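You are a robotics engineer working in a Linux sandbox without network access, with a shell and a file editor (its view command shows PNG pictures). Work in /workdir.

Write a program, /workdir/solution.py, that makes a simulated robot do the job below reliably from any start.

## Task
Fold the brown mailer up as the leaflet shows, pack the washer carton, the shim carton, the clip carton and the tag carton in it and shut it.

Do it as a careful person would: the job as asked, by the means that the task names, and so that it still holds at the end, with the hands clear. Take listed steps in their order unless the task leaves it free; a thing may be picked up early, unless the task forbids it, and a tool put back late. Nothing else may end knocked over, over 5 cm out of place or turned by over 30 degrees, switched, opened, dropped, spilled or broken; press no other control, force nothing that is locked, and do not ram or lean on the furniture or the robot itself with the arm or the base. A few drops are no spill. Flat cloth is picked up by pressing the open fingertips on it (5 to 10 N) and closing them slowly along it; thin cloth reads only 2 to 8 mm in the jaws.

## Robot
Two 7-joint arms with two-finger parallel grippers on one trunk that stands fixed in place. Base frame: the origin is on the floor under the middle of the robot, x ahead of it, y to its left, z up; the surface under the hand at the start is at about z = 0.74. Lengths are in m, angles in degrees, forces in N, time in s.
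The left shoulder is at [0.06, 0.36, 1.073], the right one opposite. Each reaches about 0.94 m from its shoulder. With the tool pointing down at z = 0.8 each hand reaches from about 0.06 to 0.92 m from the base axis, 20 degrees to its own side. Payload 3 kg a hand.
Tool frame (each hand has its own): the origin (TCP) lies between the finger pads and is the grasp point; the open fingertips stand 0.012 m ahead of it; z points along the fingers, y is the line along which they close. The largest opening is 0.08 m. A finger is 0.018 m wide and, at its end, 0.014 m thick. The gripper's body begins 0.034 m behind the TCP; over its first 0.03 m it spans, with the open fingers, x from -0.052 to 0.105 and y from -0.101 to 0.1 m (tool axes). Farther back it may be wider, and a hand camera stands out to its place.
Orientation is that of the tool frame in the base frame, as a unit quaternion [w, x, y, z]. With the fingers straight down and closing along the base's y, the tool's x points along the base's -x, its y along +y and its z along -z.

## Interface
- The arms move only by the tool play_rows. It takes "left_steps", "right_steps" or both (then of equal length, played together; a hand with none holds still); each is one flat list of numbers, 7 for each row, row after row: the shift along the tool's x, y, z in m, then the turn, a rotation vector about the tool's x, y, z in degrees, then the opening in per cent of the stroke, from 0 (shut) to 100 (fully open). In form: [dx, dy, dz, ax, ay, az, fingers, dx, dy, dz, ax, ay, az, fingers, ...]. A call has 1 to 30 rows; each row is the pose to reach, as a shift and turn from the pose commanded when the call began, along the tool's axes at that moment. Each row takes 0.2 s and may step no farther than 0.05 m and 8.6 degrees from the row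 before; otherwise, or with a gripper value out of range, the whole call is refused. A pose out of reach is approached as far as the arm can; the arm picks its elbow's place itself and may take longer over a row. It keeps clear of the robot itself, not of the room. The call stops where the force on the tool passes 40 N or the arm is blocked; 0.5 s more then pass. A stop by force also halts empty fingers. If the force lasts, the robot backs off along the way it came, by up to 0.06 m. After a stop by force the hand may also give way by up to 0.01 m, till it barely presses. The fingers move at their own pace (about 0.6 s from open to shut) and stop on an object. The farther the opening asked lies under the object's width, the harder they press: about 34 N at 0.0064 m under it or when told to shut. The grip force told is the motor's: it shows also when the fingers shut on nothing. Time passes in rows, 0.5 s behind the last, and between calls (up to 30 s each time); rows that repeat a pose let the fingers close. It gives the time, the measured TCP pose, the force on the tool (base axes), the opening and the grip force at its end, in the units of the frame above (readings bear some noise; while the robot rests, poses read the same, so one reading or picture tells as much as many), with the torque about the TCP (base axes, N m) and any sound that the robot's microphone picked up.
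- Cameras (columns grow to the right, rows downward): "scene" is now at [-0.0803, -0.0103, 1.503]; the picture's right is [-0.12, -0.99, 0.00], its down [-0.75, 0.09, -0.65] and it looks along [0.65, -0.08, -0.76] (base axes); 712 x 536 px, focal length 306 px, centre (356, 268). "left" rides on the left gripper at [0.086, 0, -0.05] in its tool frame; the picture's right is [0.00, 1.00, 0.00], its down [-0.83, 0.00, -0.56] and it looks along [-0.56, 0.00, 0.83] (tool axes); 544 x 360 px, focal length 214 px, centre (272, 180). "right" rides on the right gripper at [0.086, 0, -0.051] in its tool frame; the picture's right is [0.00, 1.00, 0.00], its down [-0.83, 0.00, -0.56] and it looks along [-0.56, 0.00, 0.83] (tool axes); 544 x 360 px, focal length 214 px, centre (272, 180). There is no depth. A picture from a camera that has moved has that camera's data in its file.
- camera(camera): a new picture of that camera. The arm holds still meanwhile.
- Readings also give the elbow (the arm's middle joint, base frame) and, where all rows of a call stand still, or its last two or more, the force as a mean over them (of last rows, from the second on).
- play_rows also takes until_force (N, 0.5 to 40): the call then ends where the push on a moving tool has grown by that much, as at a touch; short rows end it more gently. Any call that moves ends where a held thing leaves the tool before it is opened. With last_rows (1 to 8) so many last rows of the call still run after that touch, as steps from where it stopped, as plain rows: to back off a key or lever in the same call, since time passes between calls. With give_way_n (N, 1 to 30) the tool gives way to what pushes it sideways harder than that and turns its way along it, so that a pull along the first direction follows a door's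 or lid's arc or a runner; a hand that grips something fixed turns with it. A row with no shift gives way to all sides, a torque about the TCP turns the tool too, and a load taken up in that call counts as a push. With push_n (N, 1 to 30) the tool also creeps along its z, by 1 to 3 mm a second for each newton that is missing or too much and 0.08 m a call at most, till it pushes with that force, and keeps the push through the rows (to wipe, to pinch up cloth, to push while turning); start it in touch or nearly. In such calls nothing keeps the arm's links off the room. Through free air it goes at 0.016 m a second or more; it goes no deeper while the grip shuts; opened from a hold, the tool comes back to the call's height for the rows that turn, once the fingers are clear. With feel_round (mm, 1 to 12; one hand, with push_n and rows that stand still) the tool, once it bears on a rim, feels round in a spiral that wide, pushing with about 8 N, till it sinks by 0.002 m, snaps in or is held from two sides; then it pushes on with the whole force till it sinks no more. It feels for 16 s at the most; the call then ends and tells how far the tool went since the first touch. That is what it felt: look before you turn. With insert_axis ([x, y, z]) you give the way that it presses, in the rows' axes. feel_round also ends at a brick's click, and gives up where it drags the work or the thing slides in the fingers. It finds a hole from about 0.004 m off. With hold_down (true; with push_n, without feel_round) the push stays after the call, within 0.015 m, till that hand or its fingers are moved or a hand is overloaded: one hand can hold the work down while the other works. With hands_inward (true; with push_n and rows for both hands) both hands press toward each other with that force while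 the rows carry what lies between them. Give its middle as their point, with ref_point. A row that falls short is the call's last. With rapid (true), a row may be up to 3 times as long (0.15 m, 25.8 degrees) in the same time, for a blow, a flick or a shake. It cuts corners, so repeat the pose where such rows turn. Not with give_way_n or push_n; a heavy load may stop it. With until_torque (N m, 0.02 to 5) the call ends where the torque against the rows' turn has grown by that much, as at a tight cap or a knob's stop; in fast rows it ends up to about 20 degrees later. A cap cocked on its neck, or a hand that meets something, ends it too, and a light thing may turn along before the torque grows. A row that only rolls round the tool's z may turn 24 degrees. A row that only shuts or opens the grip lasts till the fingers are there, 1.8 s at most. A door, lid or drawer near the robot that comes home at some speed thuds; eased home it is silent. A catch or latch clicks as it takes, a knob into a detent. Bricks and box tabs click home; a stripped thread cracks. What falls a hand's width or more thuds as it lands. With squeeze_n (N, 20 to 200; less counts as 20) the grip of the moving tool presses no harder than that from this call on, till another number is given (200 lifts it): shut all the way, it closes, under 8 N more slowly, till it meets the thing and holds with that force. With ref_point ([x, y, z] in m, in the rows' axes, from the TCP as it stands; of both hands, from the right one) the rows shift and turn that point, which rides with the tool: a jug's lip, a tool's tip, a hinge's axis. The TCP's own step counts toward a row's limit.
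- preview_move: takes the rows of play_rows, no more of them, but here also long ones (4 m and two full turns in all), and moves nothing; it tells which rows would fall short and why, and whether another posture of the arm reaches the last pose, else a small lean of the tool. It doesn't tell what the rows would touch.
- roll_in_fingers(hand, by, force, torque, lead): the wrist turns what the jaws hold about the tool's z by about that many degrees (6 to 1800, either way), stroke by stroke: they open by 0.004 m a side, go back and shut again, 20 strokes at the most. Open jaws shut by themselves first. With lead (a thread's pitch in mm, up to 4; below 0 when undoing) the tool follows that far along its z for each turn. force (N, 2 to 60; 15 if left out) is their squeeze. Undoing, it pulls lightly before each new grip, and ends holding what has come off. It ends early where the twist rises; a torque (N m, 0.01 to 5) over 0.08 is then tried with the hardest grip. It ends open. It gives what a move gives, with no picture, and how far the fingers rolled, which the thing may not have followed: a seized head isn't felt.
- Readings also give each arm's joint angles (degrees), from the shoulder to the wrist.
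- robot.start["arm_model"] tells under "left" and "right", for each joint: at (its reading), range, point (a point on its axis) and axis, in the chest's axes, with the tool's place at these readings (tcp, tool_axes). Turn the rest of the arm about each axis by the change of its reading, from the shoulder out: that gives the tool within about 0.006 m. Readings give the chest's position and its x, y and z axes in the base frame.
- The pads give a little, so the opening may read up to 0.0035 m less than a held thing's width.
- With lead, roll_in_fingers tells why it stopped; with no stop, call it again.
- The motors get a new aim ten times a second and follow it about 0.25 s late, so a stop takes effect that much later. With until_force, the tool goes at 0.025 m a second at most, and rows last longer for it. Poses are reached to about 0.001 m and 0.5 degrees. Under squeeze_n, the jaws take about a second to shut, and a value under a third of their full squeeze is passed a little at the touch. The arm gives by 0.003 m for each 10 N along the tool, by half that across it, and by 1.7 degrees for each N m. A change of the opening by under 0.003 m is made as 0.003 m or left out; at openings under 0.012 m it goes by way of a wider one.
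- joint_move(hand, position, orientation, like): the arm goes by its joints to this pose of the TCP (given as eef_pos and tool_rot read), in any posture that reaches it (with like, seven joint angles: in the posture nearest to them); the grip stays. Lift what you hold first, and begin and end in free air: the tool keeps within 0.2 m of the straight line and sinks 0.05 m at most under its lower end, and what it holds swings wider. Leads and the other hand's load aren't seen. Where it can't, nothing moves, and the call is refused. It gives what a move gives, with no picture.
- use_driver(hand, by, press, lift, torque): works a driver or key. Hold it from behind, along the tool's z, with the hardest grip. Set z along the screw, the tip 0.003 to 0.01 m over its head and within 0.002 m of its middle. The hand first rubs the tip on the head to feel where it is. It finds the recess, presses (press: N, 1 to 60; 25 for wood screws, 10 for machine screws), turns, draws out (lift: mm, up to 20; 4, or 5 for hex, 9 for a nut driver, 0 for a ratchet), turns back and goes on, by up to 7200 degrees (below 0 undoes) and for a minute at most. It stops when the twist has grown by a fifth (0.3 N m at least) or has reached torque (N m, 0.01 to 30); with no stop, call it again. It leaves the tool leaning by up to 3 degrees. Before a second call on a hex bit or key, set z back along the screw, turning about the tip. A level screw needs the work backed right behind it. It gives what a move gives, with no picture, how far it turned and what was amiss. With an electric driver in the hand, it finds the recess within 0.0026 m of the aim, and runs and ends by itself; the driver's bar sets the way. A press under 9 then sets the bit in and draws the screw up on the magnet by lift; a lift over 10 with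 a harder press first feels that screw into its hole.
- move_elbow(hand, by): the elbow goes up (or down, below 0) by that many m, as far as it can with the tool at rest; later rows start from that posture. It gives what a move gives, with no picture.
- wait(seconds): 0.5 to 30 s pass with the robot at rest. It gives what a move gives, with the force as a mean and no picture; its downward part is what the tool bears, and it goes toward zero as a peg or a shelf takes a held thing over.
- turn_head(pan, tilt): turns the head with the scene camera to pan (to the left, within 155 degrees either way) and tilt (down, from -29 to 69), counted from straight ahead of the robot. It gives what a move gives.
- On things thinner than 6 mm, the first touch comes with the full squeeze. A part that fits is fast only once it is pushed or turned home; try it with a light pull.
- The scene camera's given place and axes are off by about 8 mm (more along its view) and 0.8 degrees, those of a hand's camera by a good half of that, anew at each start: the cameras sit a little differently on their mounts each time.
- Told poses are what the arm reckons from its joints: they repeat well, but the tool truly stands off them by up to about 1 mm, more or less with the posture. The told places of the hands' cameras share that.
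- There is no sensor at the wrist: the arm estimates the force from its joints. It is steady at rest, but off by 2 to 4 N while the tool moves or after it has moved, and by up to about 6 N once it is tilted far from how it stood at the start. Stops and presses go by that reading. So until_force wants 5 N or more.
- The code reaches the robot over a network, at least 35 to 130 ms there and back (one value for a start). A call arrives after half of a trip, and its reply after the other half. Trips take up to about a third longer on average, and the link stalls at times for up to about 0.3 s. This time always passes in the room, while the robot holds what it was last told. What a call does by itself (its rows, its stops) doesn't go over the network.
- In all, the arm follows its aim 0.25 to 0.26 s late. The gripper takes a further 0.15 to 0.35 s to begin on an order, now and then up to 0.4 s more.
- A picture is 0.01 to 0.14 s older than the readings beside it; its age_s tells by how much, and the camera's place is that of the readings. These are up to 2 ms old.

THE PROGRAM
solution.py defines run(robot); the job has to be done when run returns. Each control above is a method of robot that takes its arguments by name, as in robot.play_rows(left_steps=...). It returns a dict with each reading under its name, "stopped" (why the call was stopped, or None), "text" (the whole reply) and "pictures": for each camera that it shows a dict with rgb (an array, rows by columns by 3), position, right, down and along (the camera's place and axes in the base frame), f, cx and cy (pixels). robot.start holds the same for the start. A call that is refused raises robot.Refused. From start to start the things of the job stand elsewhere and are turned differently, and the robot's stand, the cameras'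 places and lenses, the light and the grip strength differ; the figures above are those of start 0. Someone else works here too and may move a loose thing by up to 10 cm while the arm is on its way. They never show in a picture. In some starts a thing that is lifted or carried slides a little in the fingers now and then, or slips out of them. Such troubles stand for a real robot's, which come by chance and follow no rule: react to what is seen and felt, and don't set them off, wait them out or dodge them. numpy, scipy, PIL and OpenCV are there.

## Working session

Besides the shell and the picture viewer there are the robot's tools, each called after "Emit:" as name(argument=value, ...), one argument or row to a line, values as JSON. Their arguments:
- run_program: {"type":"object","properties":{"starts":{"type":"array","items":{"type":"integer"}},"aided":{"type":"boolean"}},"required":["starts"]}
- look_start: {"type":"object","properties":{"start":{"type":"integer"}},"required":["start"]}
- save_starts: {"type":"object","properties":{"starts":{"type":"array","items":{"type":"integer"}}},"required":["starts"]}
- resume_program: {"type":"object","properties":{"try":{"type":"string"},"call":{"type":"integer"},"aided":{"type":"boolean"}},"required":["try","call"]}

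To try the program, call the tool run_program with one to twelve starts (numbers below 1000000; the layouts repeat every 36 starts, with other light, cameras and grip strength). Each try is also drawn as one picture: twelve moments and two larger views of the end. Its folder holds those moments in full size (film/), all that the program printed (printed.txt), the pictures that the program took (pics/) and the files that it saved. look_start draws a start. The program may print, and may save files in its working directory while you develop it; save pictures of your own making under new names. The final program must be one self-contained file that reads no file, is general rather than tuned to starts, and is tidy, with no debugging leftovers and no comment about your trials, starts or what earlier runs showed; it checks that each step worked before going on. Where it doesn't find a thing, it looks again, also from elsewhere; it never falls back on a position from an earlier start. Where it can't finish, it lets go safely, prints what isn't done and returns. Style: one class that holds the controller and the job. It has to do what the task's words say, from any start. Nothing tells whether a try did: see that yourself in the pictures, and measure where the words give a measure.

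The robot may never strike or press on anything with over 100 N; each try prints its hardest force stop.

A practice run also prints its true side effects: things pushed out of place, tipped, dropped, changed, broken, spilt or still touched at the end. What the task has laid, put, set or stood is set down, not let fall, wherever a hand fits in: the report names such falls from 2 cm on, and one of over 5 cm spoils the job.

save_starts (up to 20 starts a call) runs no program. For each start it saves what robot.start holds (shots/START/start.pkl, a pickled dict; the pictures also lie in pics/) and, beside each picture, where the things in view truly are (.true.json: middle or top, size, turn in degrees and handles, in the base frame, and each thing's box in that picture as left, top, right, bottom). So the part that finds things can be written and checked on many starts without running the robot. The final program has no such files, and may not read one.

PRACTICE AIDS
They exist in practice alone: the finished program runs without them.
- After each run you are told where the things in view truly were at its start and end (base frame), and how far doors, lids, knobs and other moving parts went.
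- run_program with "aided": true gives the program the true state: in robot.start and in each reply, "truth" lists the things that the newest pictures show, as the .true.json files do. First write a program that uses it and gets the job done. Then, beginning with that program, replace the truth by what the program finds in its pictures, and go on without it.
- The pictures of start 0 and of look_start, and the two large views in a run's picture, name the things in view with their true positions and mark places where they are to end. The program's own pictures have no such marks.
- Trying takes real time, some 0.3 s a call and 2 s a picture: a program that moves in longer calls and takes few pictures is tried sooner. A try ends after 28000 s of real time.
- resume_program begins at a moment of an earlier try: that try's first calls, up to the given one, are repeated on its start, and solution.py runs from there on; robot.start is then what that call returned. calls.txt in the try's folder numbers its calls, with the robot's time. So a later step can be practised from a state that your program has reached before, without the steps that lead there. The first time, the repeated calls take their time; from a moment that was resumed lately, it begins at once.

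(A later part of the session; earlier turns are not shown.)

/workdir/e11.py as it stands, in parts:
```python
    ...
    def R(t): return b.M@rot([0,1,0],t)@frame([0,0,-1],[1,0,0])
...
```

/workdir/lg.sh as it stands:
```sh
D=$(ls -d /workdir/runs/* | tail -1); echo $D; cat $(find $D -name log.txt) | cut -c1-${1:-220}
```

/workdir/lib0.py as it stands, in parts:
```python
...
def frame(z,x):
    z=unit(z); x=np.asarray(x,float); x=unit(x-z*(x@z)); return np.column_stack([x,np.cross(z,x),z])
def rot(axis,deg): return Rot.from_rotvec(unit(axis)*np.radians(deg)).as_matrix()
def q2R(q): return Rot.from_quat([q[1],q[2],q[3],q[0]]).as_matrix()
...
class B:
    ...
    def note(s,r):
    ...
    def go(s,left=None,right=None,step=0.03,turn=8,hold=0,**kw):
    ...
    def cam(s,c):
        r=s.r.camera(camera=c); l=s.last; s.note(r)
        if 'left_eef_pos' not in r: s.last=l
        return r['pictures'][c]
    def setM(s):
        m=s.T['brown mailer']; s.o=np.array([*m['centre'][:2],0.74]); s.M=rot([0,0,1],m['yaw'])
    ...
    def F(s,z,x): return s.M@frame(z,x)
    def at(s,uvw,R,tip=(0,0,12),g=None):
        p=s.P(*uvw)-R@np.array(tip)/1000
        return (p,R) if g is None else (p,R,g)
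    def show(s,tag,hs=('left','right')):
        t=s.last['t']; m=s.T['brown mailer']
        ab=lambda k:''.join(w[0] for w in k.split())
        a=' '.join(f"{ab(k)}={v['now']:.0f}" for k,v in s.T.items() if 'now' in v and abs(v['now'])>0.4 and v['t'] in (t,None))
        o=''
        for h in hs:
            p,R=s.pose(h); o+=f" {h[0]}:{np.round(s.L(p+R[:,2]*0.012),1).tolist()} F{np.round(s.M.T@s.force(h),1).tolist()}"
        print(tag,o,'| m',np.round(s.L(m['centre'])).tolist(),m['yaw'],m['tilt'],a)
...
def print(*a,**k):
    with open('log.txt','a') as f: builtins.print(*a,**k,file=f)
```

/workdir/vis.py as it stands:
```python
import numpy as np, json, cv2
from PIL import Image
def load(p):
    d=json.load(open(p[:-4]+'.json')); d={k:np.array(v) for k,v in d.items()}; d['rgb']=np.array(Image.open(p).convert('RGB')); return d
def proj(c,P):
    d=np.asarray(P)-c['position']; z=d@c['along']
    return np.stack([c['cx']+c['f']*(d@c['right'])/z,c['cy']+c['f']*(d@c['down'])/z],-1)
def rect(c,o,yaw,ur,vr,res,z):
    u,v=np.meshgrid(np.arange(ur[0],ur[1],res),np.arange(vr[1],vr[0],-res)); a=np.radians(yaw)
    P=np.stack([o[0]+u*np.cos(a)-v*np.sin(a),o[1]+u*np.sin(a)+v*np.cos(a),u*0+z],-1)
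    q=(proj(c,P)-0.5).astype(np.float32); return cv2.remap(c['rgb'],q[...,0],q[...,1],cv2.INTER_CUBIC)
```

```bash
cd /workdir; sh lg.sh 200 | head -34
```

```text
/workdir/runs/016_start0
hold  l:[-40.0, -0.1, 7.1] F[-1.4, -4.9, 24.4] r:[244.5, -0.2, 15.8] F[-0.3, 2.4, 1.1] | m [0.0, 0.0, 1.0] -85.0 0 
in  r:[237.6, 0.0, 0.6] F[8.7, 0.0, 2.0] | m [0.0, 0.0, 1.0] -85.0 0 
up  r:[193.5, 0.2, 52.1] F[-0.8, 1.4, -1.4] | m [-2.0, 0.0, 1.0] -85.0 0 riw=1 rwt=0 row=1
free  r:[247.6, 0.1, 16.2] F[-2.6, 1.7, 2.6] | m [-2.0, 0.0, 1.0] -85.0 0 riw=1 rwt=0 row=1
in  r:[236.3, -0.1, 0.7] F[6.4, 1.7, 0.9] | m [-2.0, 0.0, 1.0] -85.0 0 riw=1 rwt=0 row=1
up  r:[193.0, -0.3, 52.5] F[1.1, 0.6, -0.7] | m [-3.0, 0.0, 1.0] -85.0 0 riw=14 rwt=34 row=12
free  r:[247.9, 0.6, 16.1] F[-0.1, -1.1, 0.5] | m [-3.0, 0.0, 1.0] -85.0 0 riw=3 rwt=14
   note: {'stopped in row 3 (right hand)': 'the force on the tool passed its limit at 40 N (the readings are from after the stop); the commanded pose is now the measured one'}
   note: {'stopped in row 4 (right hand)': 'the force on the tool passed its limit at 40 N (the readings are from after the stop); the commanded pose is now the measured one'}
under  r:[234.5, 2.9, 16.0] F[-0.1, 0.4, 0.9] | m [-3.0, 1.0, 2.0] -85.0 0 riw=3 rwt=14
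   note: {'stopped in row 6 (right hand)': 'the force on the tool passed its limit at 40 N (the readings are from after the stop); the commanded pose is now the measured one'}
under  r:[209.8, 3.9, 19.3] F[-1.6, -0.1, -0.5] | m [-22.0, 6.0, 2.0] -87.0 0 riw=3 rwt=13
   note: {'stopped in row 4 (right hand)': 'the force on the tool passed its limit at 40 N (the readings are from after the stop); the commanded pose is now the measured one'}
under  r:[196.6, 4.0, 20.4] F[-1.1, -0.7, 1.2] | m [-30.0, 8.0, 1.0] -87.0 0 riw=2 rwt=12
   note: {'stopped in row 5 (right hand)': 'the force on the tool passed its limit at 42 N (the readings are from after the stop); the commanded pose is now the measured one'}
a60  r:[176.7, 4.4, 21.0] F[-0.8, -0.5, 0.2] | m [-51.0, 11.0, 1.0] -88.0 0 riw=2 rwt=12
   note: {'stopped in row 9 (right hand)': 'the force on the tool passed its limit at 45 N (the readings are from after the stop); the commanded pose is now the measured one'}
free  r:[138.1, 0.0, 30.5] F[-2.2, -0.3, 2.1] | m [-57.0, 11.0, 1.0] -88.0 0 riw=2 rwt=12
   note: {'stopped in row 3 (right hand)': 'the force on the tool passed its limit at 52 N (the readings are from after the stop); the commanded pose is now the measured one'}
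a90  r:[141.3, 1.0, 27.4] F[-0.7, -0.5, 0.8] | m [-56.0, 11.0, 2.0] -88.0 0 riw=2 rwt=12
   note: {'stopped in row 11 (right hand)': 'the force on the tool passed its limit at 49 N (the readings are from after the stop); the commanded pose is now the measured one'}
free  r:[137.5, -0.7, 29.2] F[0.1, 0.6, 1.8] | m [-55.0, 12.0, 2.0] -88.0 0 riw=2 rwt=12
20s  r:[137.2, -0.5, 30.5] F[1.4, -0.7, 1.6] | m [-55.0, 12.0, 1.0] -88.0 0 riw=2 rwt=12
   note: {'stopped in row 3 (right hand)': 'the force on the tool passed its limit at 62 N (the readings are from after the stop); the commanded pose is now the measured one'}
a110  r:[139.2, 0.4, 27.4] F[0.1, -0.3, -0.6] | m [-55.0, 12.0, 1.0] -88.0 0 riw=2 rwt=12
   note: {'stopped in row 14 (right hand)': 'the force on the tool passed its limit at 51 N (the readings are from after the stop); the commanded pose is now the measured one'}
free  r:[135.7, -0.7, 31.4] F[-1.6, 1.4, 1.7] | m [-54.0, 13.0, 2.0] -88.0 0 riw=2 rwt=12
   note: {'stopped in row 3 (right hand)': 'the force on the tool passed its limit at 54 N (the readings are from after the stop); the commanded pose is now the measured one'}
a130  r:[140.1, 0.9, 28.8] F[0.9, -0.7, 0.1] | m [-53.0, 13.0, 2.0] -88.0 0 riw=2 rwt=12
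   note: {'stopped in row 1 (right hand)': 'the force on the tool passed its limit at 40 N (the readings are from after the stop); the commanded pose is now the measured one'}
free  r:[138.3, -0.1, 28.0] F[-0.2, -0.2, 0.9] | m [-53.0, 14.0, 1.0] -88.0 0 riw=2 rwt=12
```

```bash
cd /workdir
sed -n 36,46p runs/015_start0/calls.txt
cat > e12.py <<'E'
def run(robot):
    b=B(robot); b.setM(); b.show('start')
    RL=b.F([0,-0.34,-0.94],[0,1,0]); RR=b.F([0,0,-1],[0,-1,0]); U=30; tip=(-9,0,12)
    cs=lambda a:(np.cos(np.radians(a)),np.sin(np.radians(a)))
    b.go(right=[b.at((U,-150,40),b.cmd['right'][1])],left=b.at((10,35,20),RL))
    b.go(right=b.at((U,-150,40),RR),left=b.at((10,50,12),RL)); b.setM()
    b.go(left=b.at((10,50,0),RL),step=0.004)
    b.go(right=b.at((U,-130,4),RR,tip)); b.show('ready')
    def pt(a):
        c,s=cs(a)
        if a<=90: return (U,-59-63*c-1.5*s,min(max(4,63*s-14),47))
        return (U,-59-47*c-1.5*s,1.5+47*s-1.5*c)
    a0=15
    for A in (60,90,105,120,135):
        w=[b.at(pt(a),RR,tip) for a in range(a0,A+1,5)]
        b.go(right=w,step=0.012,hold=2); b.show(f'a{A}')
        a0=A-55 if A>60 else 15
        b.go(right=[b.at(pt(a),RR,tip) for a in range(A,a0-1,-5)],step=0.012); b.show('free',['right'])
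        if A==90: b.note(robot.wait(seconds=20)); b.show('20s',['right'])
    b.note(robot.wait(seconds=30)); b.show('30s',['right'])
    b.cam('scene')
    b.go(right=b.at((U,-130,150),RR),left=b.at((10,50,150),RL))
    D=frame([0,0,-1],[-1,0,0])
    b.go(right=([0.5,-0.15,0.92],D,40),left=([0.5,0.25,1.0],frame([0,0,-1],[0,1,0]),100))
    b.go(left=([0.5,0.02,1.06],frame([0,-0.83,-0.56],[0,0.56,-0.83]))); r=b.last; b.cam('left')
    out=[r]
    for y in (-45,-90):
        out.append(b.go(right=([0.5,-0.15,0.92],rot([0,0,1],-y)@D,40))); b.cam('left')
    pickle.dump([{k:v for k,v in r.items() if k!='pictures'} for r in out],open('hand.pkl','wb'))
E
cat lib0.py e12.py > solution.py
```

```text
36 47.2 s play_rows
37 48.3 s play_rows
38 49.0 s play_rows
39 49.8 s play_rows
40 50.5 s play_rows
41 51.7 s play_rows
42 53.1 s play_rows
43 55.3 s play_rows
44 56.3 s play_rows
45 57.1 s play_rows
46 58.2 s play_rows
```

Emit:
resume_program(
  try="015_start0",
  call=43,
  aided=true,
)

```text
start 0: the program ran to its end; ended at 143 s after 25 calls; force stops 1, the hardest at 40 N; side effects: none; picture: runs/017_start0/film.png
truly, at the start (base frame, m): brown mailer middle [0.487, -0.1, 0.741], turned -85.0 degrees; washer carton middle [0.525, 0.219, 0.749], turned -28.0 degrees; brown mailer inside top [0.491, -0.099, 0.743], turned -85.0 degrees; shim carton middle [0.692, 0.153, 0.749], turned -98.0 degrees; clip carton middle [0.646, -0.391, 0.749], turned -133.0 degrees; tag carton middle [0.691, -0.298, 0.749], turned -19.0 degrees; brown mailer right inner wall middle [0.505, -0.298, 0.741], turned to 0.0 degrees (shut 90.0, open 0.0); brown mailer right wall top middle [0.502, -0.264, 0.741], turned to 0.0 degrees (shut 90.0, open 0.0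); brown mailer right outer wall middle [0.499, -0.229, 0.741], turned to -0.0 degrees (shut 90.0, open 0.0); brown mailer right front ear middle [0.409, -0.228, 0.741], turned to -0.0 degrees (shut 90.0, open 0.0); brown mailer left lid wing middle [0.657, 0.026, 0.741], turned to 0.0 degrees (shut 90.0, open 0.0); brown mailer right back ear middle [0.587, -0.212, 0.741], turned to 0.0 degrees (shut 90.0, open 0.0); brown mailer left back ear middle [0.565, 0.029, 0.741], turned to 0.0 degrees (shut 90.0, open 0.0); knurled nut middle [0.488, -0.465, 0.749], turned -90.0 degrees; brown mailer left inner wall middle [0.469, 0.099, 0.741], turned to 0.0 degrees (shut 90.0, open 0.0); brown mailer left wall top middle [0.472, 0.065, 0.741], turned to 0.0 degrees (shut 90.0, open 0.0)
truly, at the end (base frame, m): brown mailer middle [0.56, -0.089, 0.742], turned -81.0 degrees; washer carton middle [0.525, 0.219, 0.749], turned -28.0 degrees; brown mailer inside top [0.564, -0.088, 0.743], turned -81.0 degrees; shim carton middle [0.692, 0.153, 0.749], turned -98.0 degrees; clip carton middle [0.646, -0.391, 0.749], turned -133.0 degrees; tag carton middle [0.691, -0.298, 0.749], turned -19.0 degrees; brown mailer front wall middle [0.48, -0.101, 0.764], turned to 44.9 degrees (shut 90.0, open 0.0); brown mailer right front ear middle [0.5, -0.221, 0.763], turned to -0.1 degrees (shut 90.0, open 0.0); brown mailer right outer wall middle [0.581, -0.217, 0.742], turned to 0.1 degrees (shut 90.0, open 0.0); brown mailer right wall top middle [0.586, -0.251, 0.742], turned to -0.1 degrees (shut 90.0, open 0.0); brown mailer left front ear middle [0.462, 0.018, 0.763], turned to -0.0 degrees (shut 90.0, open 0.0); brown mailer right inner wall middle [0.592, -0.285, 0.742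], turned to -0.1 degrees (shut 90.0, open 0.0); brown mailer back wall middle [0.65, -0.074, 0.742], turned to 0.1 degrees (shut 90.0, open 0.0); brown mailer right back ear middle [0.667, -0.194, 0.742], turned to 0.2 degrees (shut 90.0, open 0.0); brown mailer left outer wall middle [0.54, 0.04, 0.742], turned to 0.1 degrees (shut 90.0, open 0.0); brown mailer left wall top middle [0.534, 0.074, 0.742], turned to 0.4 degrees (shut 90.0, open 0.0)
truly, parts that move: brown mailer right inner wall turns from 90 (shut) to 0 (open) degrees: 0 at the start, -0.1 to 0 on the way, -0.1 at the end; brown mailer right wall top turns from 90 (shut) to 0 (open) degrees: 0 at the start, -0.1 to 0 on the way, -0.1 at the end; brown mailer right outer wall turns from 90 (shut) to 0 (open) degrees: -0 at the start, -0 to 0.8 on the way, 0.1 at the end; brown mailer right front ear turns from 90 (shut) to 0 (open) degrees: -0 at the start, -0.1 to -0 on the way, -0.1 at the end; brown mailer left lid wing turns from 90 (shut) to 0 (open) degrees: 0 at the start, 0 to 0 on the way, 0 at the end; brown mailer right back ear turns from 90 (shut) to 0 (open) degrees: 0 at the start, 0 to 0.2 on the way, 0.2 at the end; brown mailer left back ear turns from 90 (shut) to 0 (open) degrees: 0 at the start, 0 to 0 on the way, -0 at the end; brown mailer left inner wall turns from 90 (shut) to 0 (open) degrees: 0 at the start, 0 to 0 on the way, 0 at the end
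```

```bash
cd /workdir; sh lg.sh 200 | head -34; D=$(ls -d runs/* | tail -1); ls $D $D/pics
```

```text
/workdir/runs/017_start0
start  l:[14.5, 27.3, 6.1] F[2.6, 0.7, 0.8] r:[30.6, -163.6, 5.5] F[0.9, 1.5, 1.0] | m [0.0, 0.0, 1.0] -81.0 0 fw=17 row=1
ready  l:[11.1, 50.1, 5.5] F[2.2, -3.5, 13.7] r:[29.4, -140.2, 3.2] F[1.0, 0.1, 1.8] | m [0.0, 0.0, 2.0] -81.0 0 fw=17 row=1
a60  l:[11.1, 50.1, 5.5] F[2.7, -2.2, 12.3] r:[30.0, -104.1, 40.7] F[-0.4, -5.3, 3.2] | m [0.0, 0.0, 2.0] -81.0 0 fw=57 row=1
free  r:[29.6, -130.1, 3.7] F[-1.8, 1.8, 1.0] | m [0.0, 0.0, 2.0] -81.0 0 fw=27 row=1
   note: {'right hand OOR': 'row 15 (row 15: the arm would meet the other arm; short by 0.005 m and 0.0 degrees)'}
a90  l:[11.1, 50.2, 5.5] F[2.5, -2.2, 12.5] r:[29.2, -81.6, 47.6] F[-0.5, -2.5, 1.2] | m [0.0, 0.0, 2.0] -81.0 1 bw=1 fw=78 row=1
   note: {'right hand OOR': 'row 1 (row 1: the arm would meet the other arm; short by 0.006 m and 0.0 degrees)'}
free  r:[29.2, -81.6, 47.6] F[-0.5, -2.1, 1.1] | m [0.0, 0.0, 2.0] -81.0 1 bw=1 fw=78 row=1
20s  r:[29.3, -81.5, 47.6] F[-0.6, -2.2, 1.3] | m [0.0, 0.0, 2.0] -81.0 1 bw=1 fw=78 row=1
   note: {'right hand OOR': 'row 14 (row 14: the arm would meet the other arm; short by 0.007 m and 0.0 degrees)'}
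a105  l:[11.1, 50.2, 5.5] F[2.5, -2.0, 12.6] r:[30.5, -80.7, 46.8] F[-1.2, -1.3, 3.8] | m [0.0, 0.0, 2.0] -81.0 1 bw=1 fw=79 row=1
   note: {'right hand OOR': 'row 1 (row 1: the arm would meet the other arm; short by 0.012 m and 0.0 degrees)'}
free  r:[30.5, -80.7, 46.8] F[-1.0, -1.2, 3.8] | m [0.0, 0.0, 2.0] -81.0 1 bw=1 fw=79 row=1
   note: {'right hand OOR': 'row 10 (row 10: the arm would meet the other arm; short by 0.006 m and 0.0 degrees)'}
a120  l:[11.1, 50.2, 5.5] F[2.4, -2.3, 12.5] r:[30.2, -80.8, 46.8] F[-2.5, -1.9, 1.1] | m [0.0, 0.0, 2.0] -81.0 1 bw=1 fw=79 row=1
   note: {'right hand OOR': 'row 1 (row 1: the arm would meet the other arm; short by 0.012 m and 0.0 degrees)'}
free  r:[30.2, -80.8, 46.7] F[-2.5, -1.5, 1.0] | m [0.0, 0.0, 2.0] -81.0 1 bw=1 fw=79 row=1
   note: {'right hand OOR': 'row 6 (row 6: the arm would meet the other arm; short by 0.007 m and 0.0 degrees)'}
a135  l:[11.1, 50.2, 5.5] F[2.5, -2.1, 12.4] r:[29.8, -81.8, 47.0] F[-0.8, -3.0, 1.4] | m [0.0, 0.0, 2.0] -81.0 1 bw=1 fw=78 row=1
   note: {'right hand OOR': 'row 1 (row 1: the arm would meet the other arm; short by 0.012 m and 0.0 degrees)'}
free  r:[29.8, -81.8, 47.0] F[-0.7, -3.1, 1.6] | m [0.0, 0.0, 2.0] -81.0 1 bw=1 fw=78 row=1
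30s  r:[29.9, -81.7, 46.9] F[-1.2, -2.9, 1.1] | m [0.0, 0.0, 2.0] -81.0 1 bw=1 fw=78 row=1
runs/017_start0:
calls.txt
film
film.png
hand.pkl
log.txt
pics
printed.txt
solution.py

runs/017_start0/pics:
076_scene.json
076_scene.png
080_left.json
080_left.png
083_left.json
083_left.png
085_left.json
085_left.png
```

```bash
cd /workdir
cat > kin.py <<'E'
import numpy as np
from scipy.spatial.transform import Rotation as Rot
DH=[(0,0,0),(0,0,-90),(0,.316,90),(.0825,0,90),(-.0825,.384,-90),(0,0,90),(.088,0,90)]
LO=np.array([-164,-99,-164,6,-164,-33,-209.]); HI=np.array([164,99,164,174,164,179,119.])
def toq(h,j):
    s=-1 if h=='left' else 1; j=np.asarray(j,float)
    return np.radians([s*j[0],j[1],s*j[2],-j[3],s*j[4],180-j[5],s*j[6]+45])
def fk(h,j):
    q=toq(h,j); T=np.eye(4); T[:3,3]=[0.06,0.36 if h=='left' else -0.36,1.073]; out=[]
    for (a,d,al),t in zip(DH,q):
        ca,sa=np.cos(np.radians(al)),np.sin(np.radians(al)); c,s=np.cos(t),np.sin(t)
        T=T@np.array([[c,-s,0,a],[s*ca,c*ca,-sa,-d*sa],[s*sa,c*sa,ca,d*ca],[0,0,0,1]]); out.append(T)
    c,s=np.cos(np.radians(135)),np.sin(np.radians(135))
    out.append(T@np.array([[c,-s,0,0],[s,c,0,0],[0,0,1,0.207],[0,0,0,1]])); return out
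if __name__=='__main__':
    np.set_printoptions(precision=4,suppress=True)
    print(fk('left',[15.8,12.3,3.9,112.6,-1.0,55.2,20.1])[-1]); print(fk('right',[12.8,30.4,11.9,85.2,7.4,96.0,23.6])[-1],fk('right',[12.8,30.4,11.9,85.2,7.4,96.0,23.6])[3][:3,3])
E
python3 kin.py
python3 - <<'E'
from vis import *
import pickle,itertools
exec(open('lib0.py').read().split('class B')[0])
rs=pickle.load(open('runs/017_start0/hand.pkl','rb')); out=[]
for r,f in zip(rs,['080','083','085']):
    c=load(f'runs/017_start0/pics/{f}_left.png'); p=np.array(r['right_eef_pos']); R=q2R(r['right_tool_rot'])
    im=cv2.resize(c['rgb'],None,fx=3,fy=3,interpolation=cv2.INTER_CUBIC)
    def box(x,y,z,col):
        P=np.array(list(itertools.product(x,y,z)))/1000; q=proj(c,p+P@R.T)*3
        for i in range(8):
            for k in (1,2,4):
                if not i&k: cv2.line(im,tuple(q[i].astype(int)),tuple(q[i|k].astype(int)),col,1,cv2.LINE_AA)
    box((-32,32),(-101,100),(-34,-100),(255,0,0)); box((67,105),(-21,21),(-34,-75),(0,255,0)); box((-52,-32),(-20,20),(-42,-90),(255,255,0))
    out.append(im[::-1,::-1][200:1000,500:1130] if 0 else im[150:1080,480:1150][::-1,::-1])
Image.fromarray(np.hstack(out)).save('m1.png')
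E
```

```text
[[-1.      0.0014 -0.0012  0.6234]
 [ 0.0014  1.      0.0003  0.1604]
 [ 0.0012  0.0002 -1.      1.0053]
 [ 0.      0.      0.      1.    ]]
[[-0.8311  0.0008 -0.5561  0.5805]
 [ 0.0025  1.     -0.0024 -0.0994]
 [ 0.5561 -0.0034 -0.8311  1.0003]
 [ 0.      0.      0.      1.    ]] [ 0.2801 -0.2926  1.3047]
```

View /workdir/m1.png

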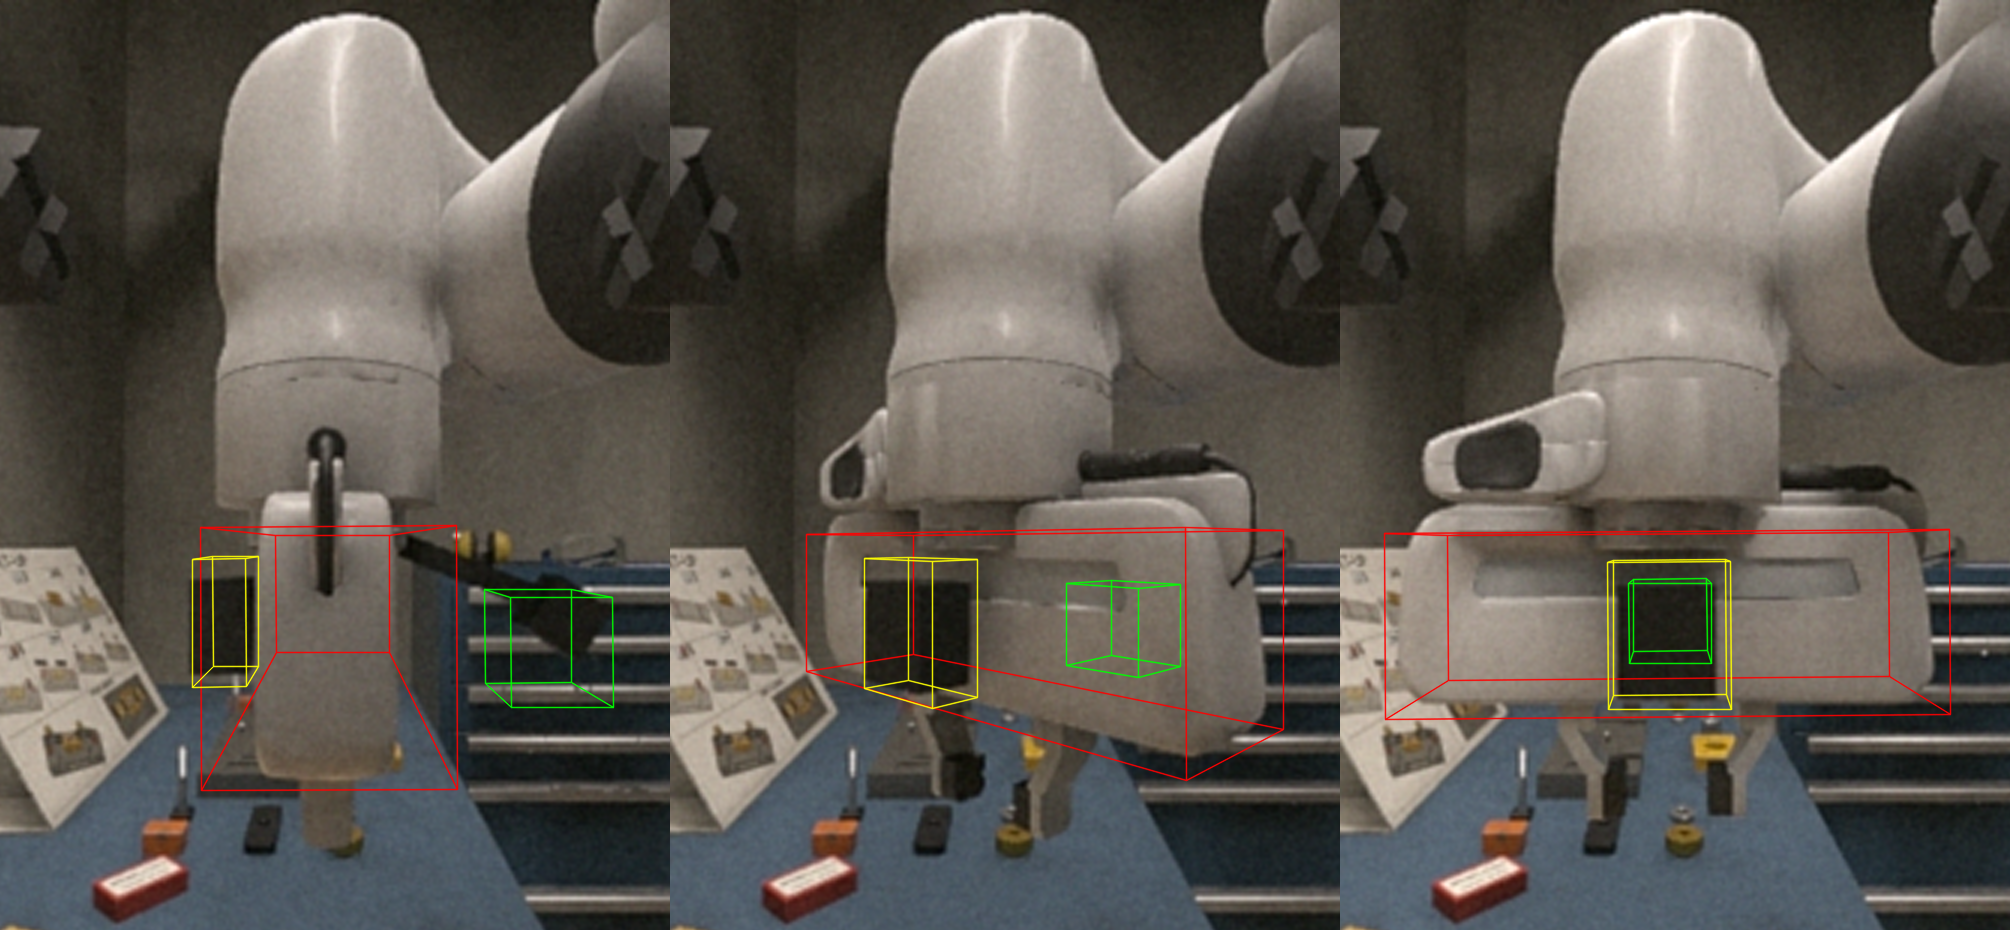

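```bash
cd /workdir
tail -9 runs/017_start0/calls.txt
cat > e13.py <<'E'
def run(robot):
    b=B(robot); b.setM(); b.show('start')
    RL=b.F([0,-0.34,-0.94],[0,1,0]); RR=b.F([0,0,-1],[0,-1,0]); U=30; tip=(-9,0,12)
    cs=lambda a:(np.cos(np.radians(a)),np.sin(np.radians(a)))
    b.go(left=b.at((0,150,100),RL))
    b.go(right=b.at((U,-135,60),RR),left=b.at((0,150,12),RL))
    b.go(left=b.at((0,150,-2),RL),step=0.004)
    b.go(right=b.at((U,-125,30),RR,tip)); b.show('ready')
    def pt(a):
        c,s=cs(a)
        if a<=90: return (U,-59-63*c-1.5*s,min(max(4,63*s-14),47))
        return (U,-59-47*c-1.5*s,1.5+47*s-1.5*c)
    a0=40
    for A in (90,110,130,145,160):
        w=[b.at(pt(a),RR,tip) for a in range(a0,A+1,5)]
        b.go(right=w,step=0.012,hold=2); b.show(f'a{A}',['right'])
        a0=int(0.6*(A-20)/5)*5
        b.go(right=[b.at(pt(a),RR,tip) for a in range(A,a0-1,-5)],step=0.012); b.show('free',['right'])
        if A in(130,160): b.note(robot.wait(seconds=30)); b.show('30s',['right'])
    b.cam('scene')
E
cat lib0.py e13.py > solution.py
```

```text
60 132.0 s camera
61 133.6 s play_rows
62 136.7 s play_rows
63 138.9 s play_rows
64 138.9 s camera
65 140.7 s play_rows
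66 140.7 s camera
67 142.5 s play_rows
68 142.5 s camera
```

```bash
cd /workdir && cat lib0.py && cat e13.py && ls
```

```text
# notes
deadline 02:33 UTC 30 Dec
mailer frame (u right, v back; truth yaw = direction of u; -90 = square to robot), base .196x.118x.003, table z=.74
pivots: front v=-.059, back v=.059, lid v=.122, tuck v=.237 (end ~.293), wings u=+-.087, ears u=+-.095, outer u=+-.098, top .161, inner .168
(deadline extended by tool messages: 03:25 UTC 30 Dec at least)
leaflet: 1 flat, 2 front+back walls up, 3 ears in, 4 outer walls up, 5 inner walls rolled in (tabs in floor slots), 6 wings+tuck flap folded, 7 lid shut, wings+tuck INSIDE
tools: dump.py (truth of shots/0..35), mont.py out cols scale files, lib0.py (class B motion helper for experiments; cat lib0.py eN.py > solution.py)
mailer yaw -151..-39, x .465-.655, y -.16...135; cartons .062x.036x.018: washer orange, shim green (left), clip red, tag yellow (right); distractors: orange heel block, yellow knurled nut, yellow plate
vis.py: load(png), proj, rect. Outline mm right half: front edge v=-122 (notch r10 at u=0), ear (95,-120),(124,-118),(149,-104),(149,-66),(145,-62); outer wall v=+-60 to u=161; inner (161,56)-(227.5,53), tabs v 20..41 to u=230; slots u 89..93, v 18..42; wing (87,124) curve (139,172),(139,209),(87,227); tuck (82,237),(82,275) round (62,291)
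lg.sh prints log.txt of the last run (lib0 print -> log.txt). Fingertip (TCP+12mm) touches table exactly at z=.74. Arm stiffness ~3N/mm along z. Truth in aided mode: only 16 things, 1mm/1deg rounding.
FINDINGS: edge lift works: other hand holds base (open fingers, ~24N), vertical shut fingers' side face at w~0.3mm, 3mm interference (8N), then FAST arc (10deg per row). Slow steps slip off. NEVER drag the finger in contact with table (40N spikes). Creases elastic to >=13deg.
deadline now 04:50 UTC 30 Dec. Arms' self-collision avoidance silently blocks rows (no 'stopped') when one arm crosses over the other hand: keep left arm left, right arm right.
import numpy as np, json, pickle
from scipy.spatial.transform import Rotation as Rot, Slerp
np.set_printoptions(precision=4, suppress=True, linewidth=200)
def unit(v):
    v=np.asarray(v,float); return v/np.linalg.norm(v)
def frame(z,x):
    z=unit(z); x=np.asarray(x,float); x=unit(x-z*(x@z)); return np.column_stack([x,np.cross(z,x),z])
def rot(axis,deg): return Rot.from_rotvec(unit(axis)*np.radians(deg)).as_matrix()
def q2R(q): return Rot.from_quat([q[1],q[2],q[3],q[0]]).as_matrix()
def R2q(R):
    q=Rot.from_matrix(R).as_quat(); return [float(q[3]),float(q[0]),float(q[1]),float(q[2])]
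class B:
    def __init__(s,robot):
        s.r=robot; s.last=robot.start; s.cmd={}; s.grip={}; s.T={}
        for h in ('left','right'):
            s.cmd[h]=s.pose(h); w=s.last[h+'_gripper_width']
            s.grip[h]=0 if s.last[h+'_grasp_force']>10 else min(100,max(0,w/0.08*100))
        s.note(s.last)
    def note(s,r):
        s.last=r
        ex={k:v for k,v in r.items() if not (k.startswith(('left_','right_','chest','head')) or 'allow a turn' in k or k in ('t','text','stopped','truth','pictures','arm_model','taken','stops so far'))}
        if ex: print('   note:',str(ex).replace('out of reach, approached as far as the arm can','OOR')[:170])
        tr=r.get('truth')
        if tr:
            if isinstance(tr,dict): tr=tr.get('things',[])
            for t in tr: s.T[t['name'].replace('brown mailer ','')]=dict(t,t=r.get('t'))
        return r
    def pose(s,h): return np.array(s.last[h+'_eef_pos']),q2R(s.last[h+'_tool_rot'])
    def force(s,h): return np.array(s.last[h+'_wrist_force'])
    def go(s,left=None,right=None,step=0.03,turn=8,hold=0,**kw):
        ways={h:(w if isinstance(w,list) else [w]) for h,w in (('left',left),('right',right)) if w is not None}
        n=max(len(w) for w in ways.values())
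        rows={h:[] for h in ways}; cur={h:(*s.cmd[h],s.grip[h]) for h in ways}
        for i in range(n):
            k=1; nxt={}
            for h,w in ways.items():
                t=w[min(i,len(w)-1)]; p,R=np.asarray(t[0],float),t[1]; g=t[2] if len(t)>2 else cur[h][2]
                rv=Rot.from_matrix(cur[h][1].T@R).as_rotvec(); nxt[h]=(p,R,g,rv)
                k=max(k,int(np.ceil(np.linalg.norm(p-cur[h][0])/step-1e-6)),int(np.ceil(np.degrees(np.linalg.norm(rv))/turn-1e-6)))
            for h in ways:
                p,R,g,rv=nxt[h]
                for j in range(1,k+1):
                    rows[h].append((cur[h][0]+(p-cur[h][0])*j/k,cur[h][1]@Rot.from_rotvec(rv*j/k).as_matrix(),g))
                cur[h]=(p,R,g)
        for h in ways: rows[h]+=[rows[h][-1]]*hold
        N=len(next(iter(rows.values())))
        for a in range(0,N,30):
            args={}
            for h in ways:
                p0,R0=s.cmd[h]; fl=[]
                for p,R,g in rows[h][a:a+30]:
                    fl+=[*(R0.T@(p-p0)),*np.degrees(Rot.from_matrix(R0.T@R).as_rotvec()),g]
                args[h+'_steps']=[float(x) for x in fl]
            r=s.note(s.r.play_rows(**args,**kw))
            for h in ways:
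                p,R,g=rows[h][a:a+30][-1]; s.cmd[h]=(p,R); s.grip[h]=g
            for h in ways:
                if r['stopped'] or 'push_n' in kw or 'give_way_n' in kw or any(k.startswith(h+' hand out of') for k in r): s.cmd[h]=s.pose(h)
            if r['stopped']:
                return r
        return r
    def jm(s,h,p,R,like=None):
        kw={} if like is None else {'like':[float(x) for x in like]}
        r=s.note(s.r.joint_move(hand=h,position=[float(x) for x in p],orientation=R2q(R),**kw)); s.cmd[h]=s.pose(h); return r
    def cam(s,c):
        r=s.r.camera(camera=c); l=s.last; s.note(r)
        if 'left_eef_pos' not in r: s.last=l
        return r['pictures'][c]
    def setM(s):
        m=s.T['brown mailer']; s.o=np.array([*m['centre'][:2],0.74]); s.M=rot([0,0,1],m['yaw'])
    def P(s,u,v,w): return s.o+s.M@np.array([u,v,w])/1000
    def L(s,p): return s.M.T@(np.asarray(p)-s.o)*1000
    def F(s,z,x): return s.M@frame(z,x)
    def at(s,uvw,R,tip=(0,0,12),g=None):
        p=s.P(*uvw)-R@np.array(tip)/1000
        return (p,R) if g is None else (p,R,g)
    def show(s,tag,hs=('left','right')):
        t=s.last['t']; m=s.T['brown mailer']
        ab=lambda k:''.join(w[0] for w in k.split())
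        a=' '.join(f"{ab(k)}={v['now']:.0f}" for k,v in s.T.items() if 'now' in v and abs(v['now'])>0.4 and v['t'] in (t,None))
        o=''
        for h in hs:
            p,R=s.pose(h); o+=f" {h[0]}:{np.round(s.L(p+R[:,2]*0.012),1).tolist()} F{np.round(s.M.T@s.force(h),1).tolist()}"
        print(tag,o,'| m',np.round(s.L(m['centre'])).tolist(),m['yaw'],m['tilt'],a)
import builtins
def print(*a,**k):
    with open('log.txt','a') as f: builtins.print(*a,**k,file=f)
def run(robot):
    b=B(robot); b.setM(); b.show('start')
    RL=b.F([0,-0.34,-0.94],[0,1,0]); RR=b.F([0,0,-1],[0,-1,0]); U=30; tip=(-9,0,12)
    cs=lambda a:(np.cos(np.radians(a)),np.sin(np.radians(a)))
    b.go(left=b.at((0,150,100),RL))
    b.go(right=b.at((U,-135,60),RR),left=b.at((0,150,12),RL))
    b.go(left=b.at((0,150,-2),RL),step=0.004)
    b.go(right=b.at((U,-125,30),RR,tip)); b.show('ready')
    def pt(a):
        c,s=cs(a)
        if a<=90: return (U,-59-63*c-1.5*s,min(max(4,63*s-14),47))
        return (U,-59-47*c-1.5*s,1.5+47*s-1.5*c)
    a0=40
    for A in (90,110,130,145,160):
        w=[b.at(pt(a),RR,tip) for a in range(a0,A+1,5)]
        b.go(right=w,step=0.012,hold=2); b.show(f'a{A}',['right'])
        a0=int(0.6*(A-20)/5)*5
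        b.go(right=[b.at(pt(a),RR,tip) for a in range(A,a0-1,-5)],step=0.012); b.show('free',['right'])
        if A in(130,160): b.note(robot.wait(seconds=30)); b.show('30s',['right'])
    b.cam('scene')
dump.py
e1.py
e10.py
e11.py
e12.py
e13.py
e2.py
e3.py
e4.py
e5.py
e6.py
e7.py
e8.py
e9.py
kin.py
lg.sh
lib0.py
m1.png
m2.png
mont.py
pics
runs
shots
solution.py
start0
vis.py
```

Emit:
resume_program(
  try="017_start0",
  call=61,
  aided=true,
)

```text
start 0: the program ran to its end; ended at 237 s after 17 calls; force stops 0; side effects: none; picture: runs/018_start0/film.png
truly, at the start (base frame, m): brown mailer middle [0.487, -0.1, 0.741], turned -85.0 degrees; washer carton middle [0.525, 0.219, 0.749], turned -28.0 degrees; brown mailer inside top [0.491, -0.099, 0.743], turned -85.0 degrees; shim carton middle [0.692, 0.153, 0.749], turned -98.0 degrees; clip carton middle [0.646, -0.391, 0.749], turned -133.0 degrees; tag carton middle [0.691, -0.298, 0.749], turned -19.0 degrees; brown mailer right inner wall middle [0.505, -0.298, 0.741], turned to 0.0 degrees (shut 90.0, open 0.0); brown mailer right wall top middle [0.502, -0.264, 0.741], turned to 0.0 degrees (shut 90.0, open 0.0); brown mailer right outer wall middle [0.499, -0.229, 0.741], turned to -0.0 degrees (shut 90.0, open 0.0); brown mailer right front ear middle [0.409, -0.228, 0.741], turned to -0.0 degrees (shut 90.0, open 0.0); brown mailer left lid wing middle [0.657, 0.026, 0.741], turned to 0.0 degrees (shut 90.0, open 0.0); brown mailer right back ear middle [0.587, -0.212, 0.741], turned to 0.0 degrees (shut 90.0, open 0.0); brown mailer left back ear middle [0.565, 0.029, 0.741], turned to 0.0 degrees (shut 90.0, open 0.0); knurled nut middle [0.488, -0.465, 0.749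], turned -90.0 degrees; brown mailer left inner wall middle [0.469, 0.099, 0.741], turned to 0.0 degrees (shut 90.0, open 0.0); brown mailer left wall top middle [0.472, 0.065, 0.741], turned to 0.0 degrees (shut 90.0, open 0.0)
truly, at the end (base frame, m): brown mailer middle [0.56, -0.089, 0.742], turned -81.0 degrees; washer carton middle [0.525, 0.219, 0.749], turned -28.0 degrees; brown mailer inside top [0.564, -0.088, 0.743], turned -81.0 degrees; shim carton middle [0.692, 0.153, 0.749], turned -98.0 degrees; clip carton middle [0.646, -0.391, 0.749], turned -133.0 degrees; tag carton middle [0.691, -0.298, 0.749], turned -19.0 degrees; brown mailer front wall middle [0.48, -0.101, 0.764], turned to 44.9 degrees (shut 90.0, open 0.0); brown mailer back wall middle [0.65, -0.074, 0.742], turned to 0.1 degrees (shut 90.0, open 0.0); brown mailer lid middle [0.737, -0.06, 0.742], turned to -0.2 degrees (shut 90.0, open 0.0); brown mailer right front ear middle [0.5, -0.221, 0.763], turned to -0.1 degrees (shut 90.0, open 0.0); brown mailer right back ear middle [0.667, -0.194, 0.742], turned to 0.2 degrees (shut 90.0, open 0.0); brown mailer right lid wing middle [0.755, -0.169, 0.742], turned to 0.0 degrees (shut 90.0, open 0.0); brown mailer left back ear middle [0.629, 0.045, 0.742], turned to -0.0 degrees (shut 90.0, open 0.0); brown mailer left lid wing middle [0.721, 0.049, 0.742], turned to -0.0 degrees (shut 90.0, open 0.0); brown mailer right outer wall middle [0.581, -0.217, 0.742], turned to 0.1 degrees (shut 90.0, open 0.0); brown mailer tuck flap middle [0.822, -0.047, 0.742], turned to 0.2 degrees (shut 90.0, open 0.0)
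truly, parts that move: brown mailer right inner wall turns from 90 (shut) to 0 (open) degrees: 0 at the start, 0 to 0 on the way, 0 at the end; brown mailer right wall top turns from 90 (shut) to 0 (open) degrees: 0 at the start, -0.1 to 0 on the way, -0.1 at the end; brown mailer right outer wall turns from 90 (shut) to 0 (open) degrees: -0 at the start, -0 to 0.6 on the way, 0.1 at the end; brown mailer right front ear turns from 90 (shut) to 0 (open) degrees: -0 at the start, -0.1 to -0 on the way, -0.1 at the end; brown mailer left lid wing turns from 90 (shut) to 0 (open) degrees: 0 at the start, 0 to 0 on the way, -0 at the end; brown mailer right back ear turns from 90 (shut) to 0 (open) degrees: 0 at the start, 0 to 0.2 on the way, 0.2 at the end; brown mailer left back ear turns from 90 (shut) to 0 (open) degrees: 0 at the start, 0 to 0 on the way, -0 at the end; brown mailer left inner wall turns from 90 (shut) to 0 (open) degrees: 0 at the start, 0 to 0 on the way, 0 at the end
```

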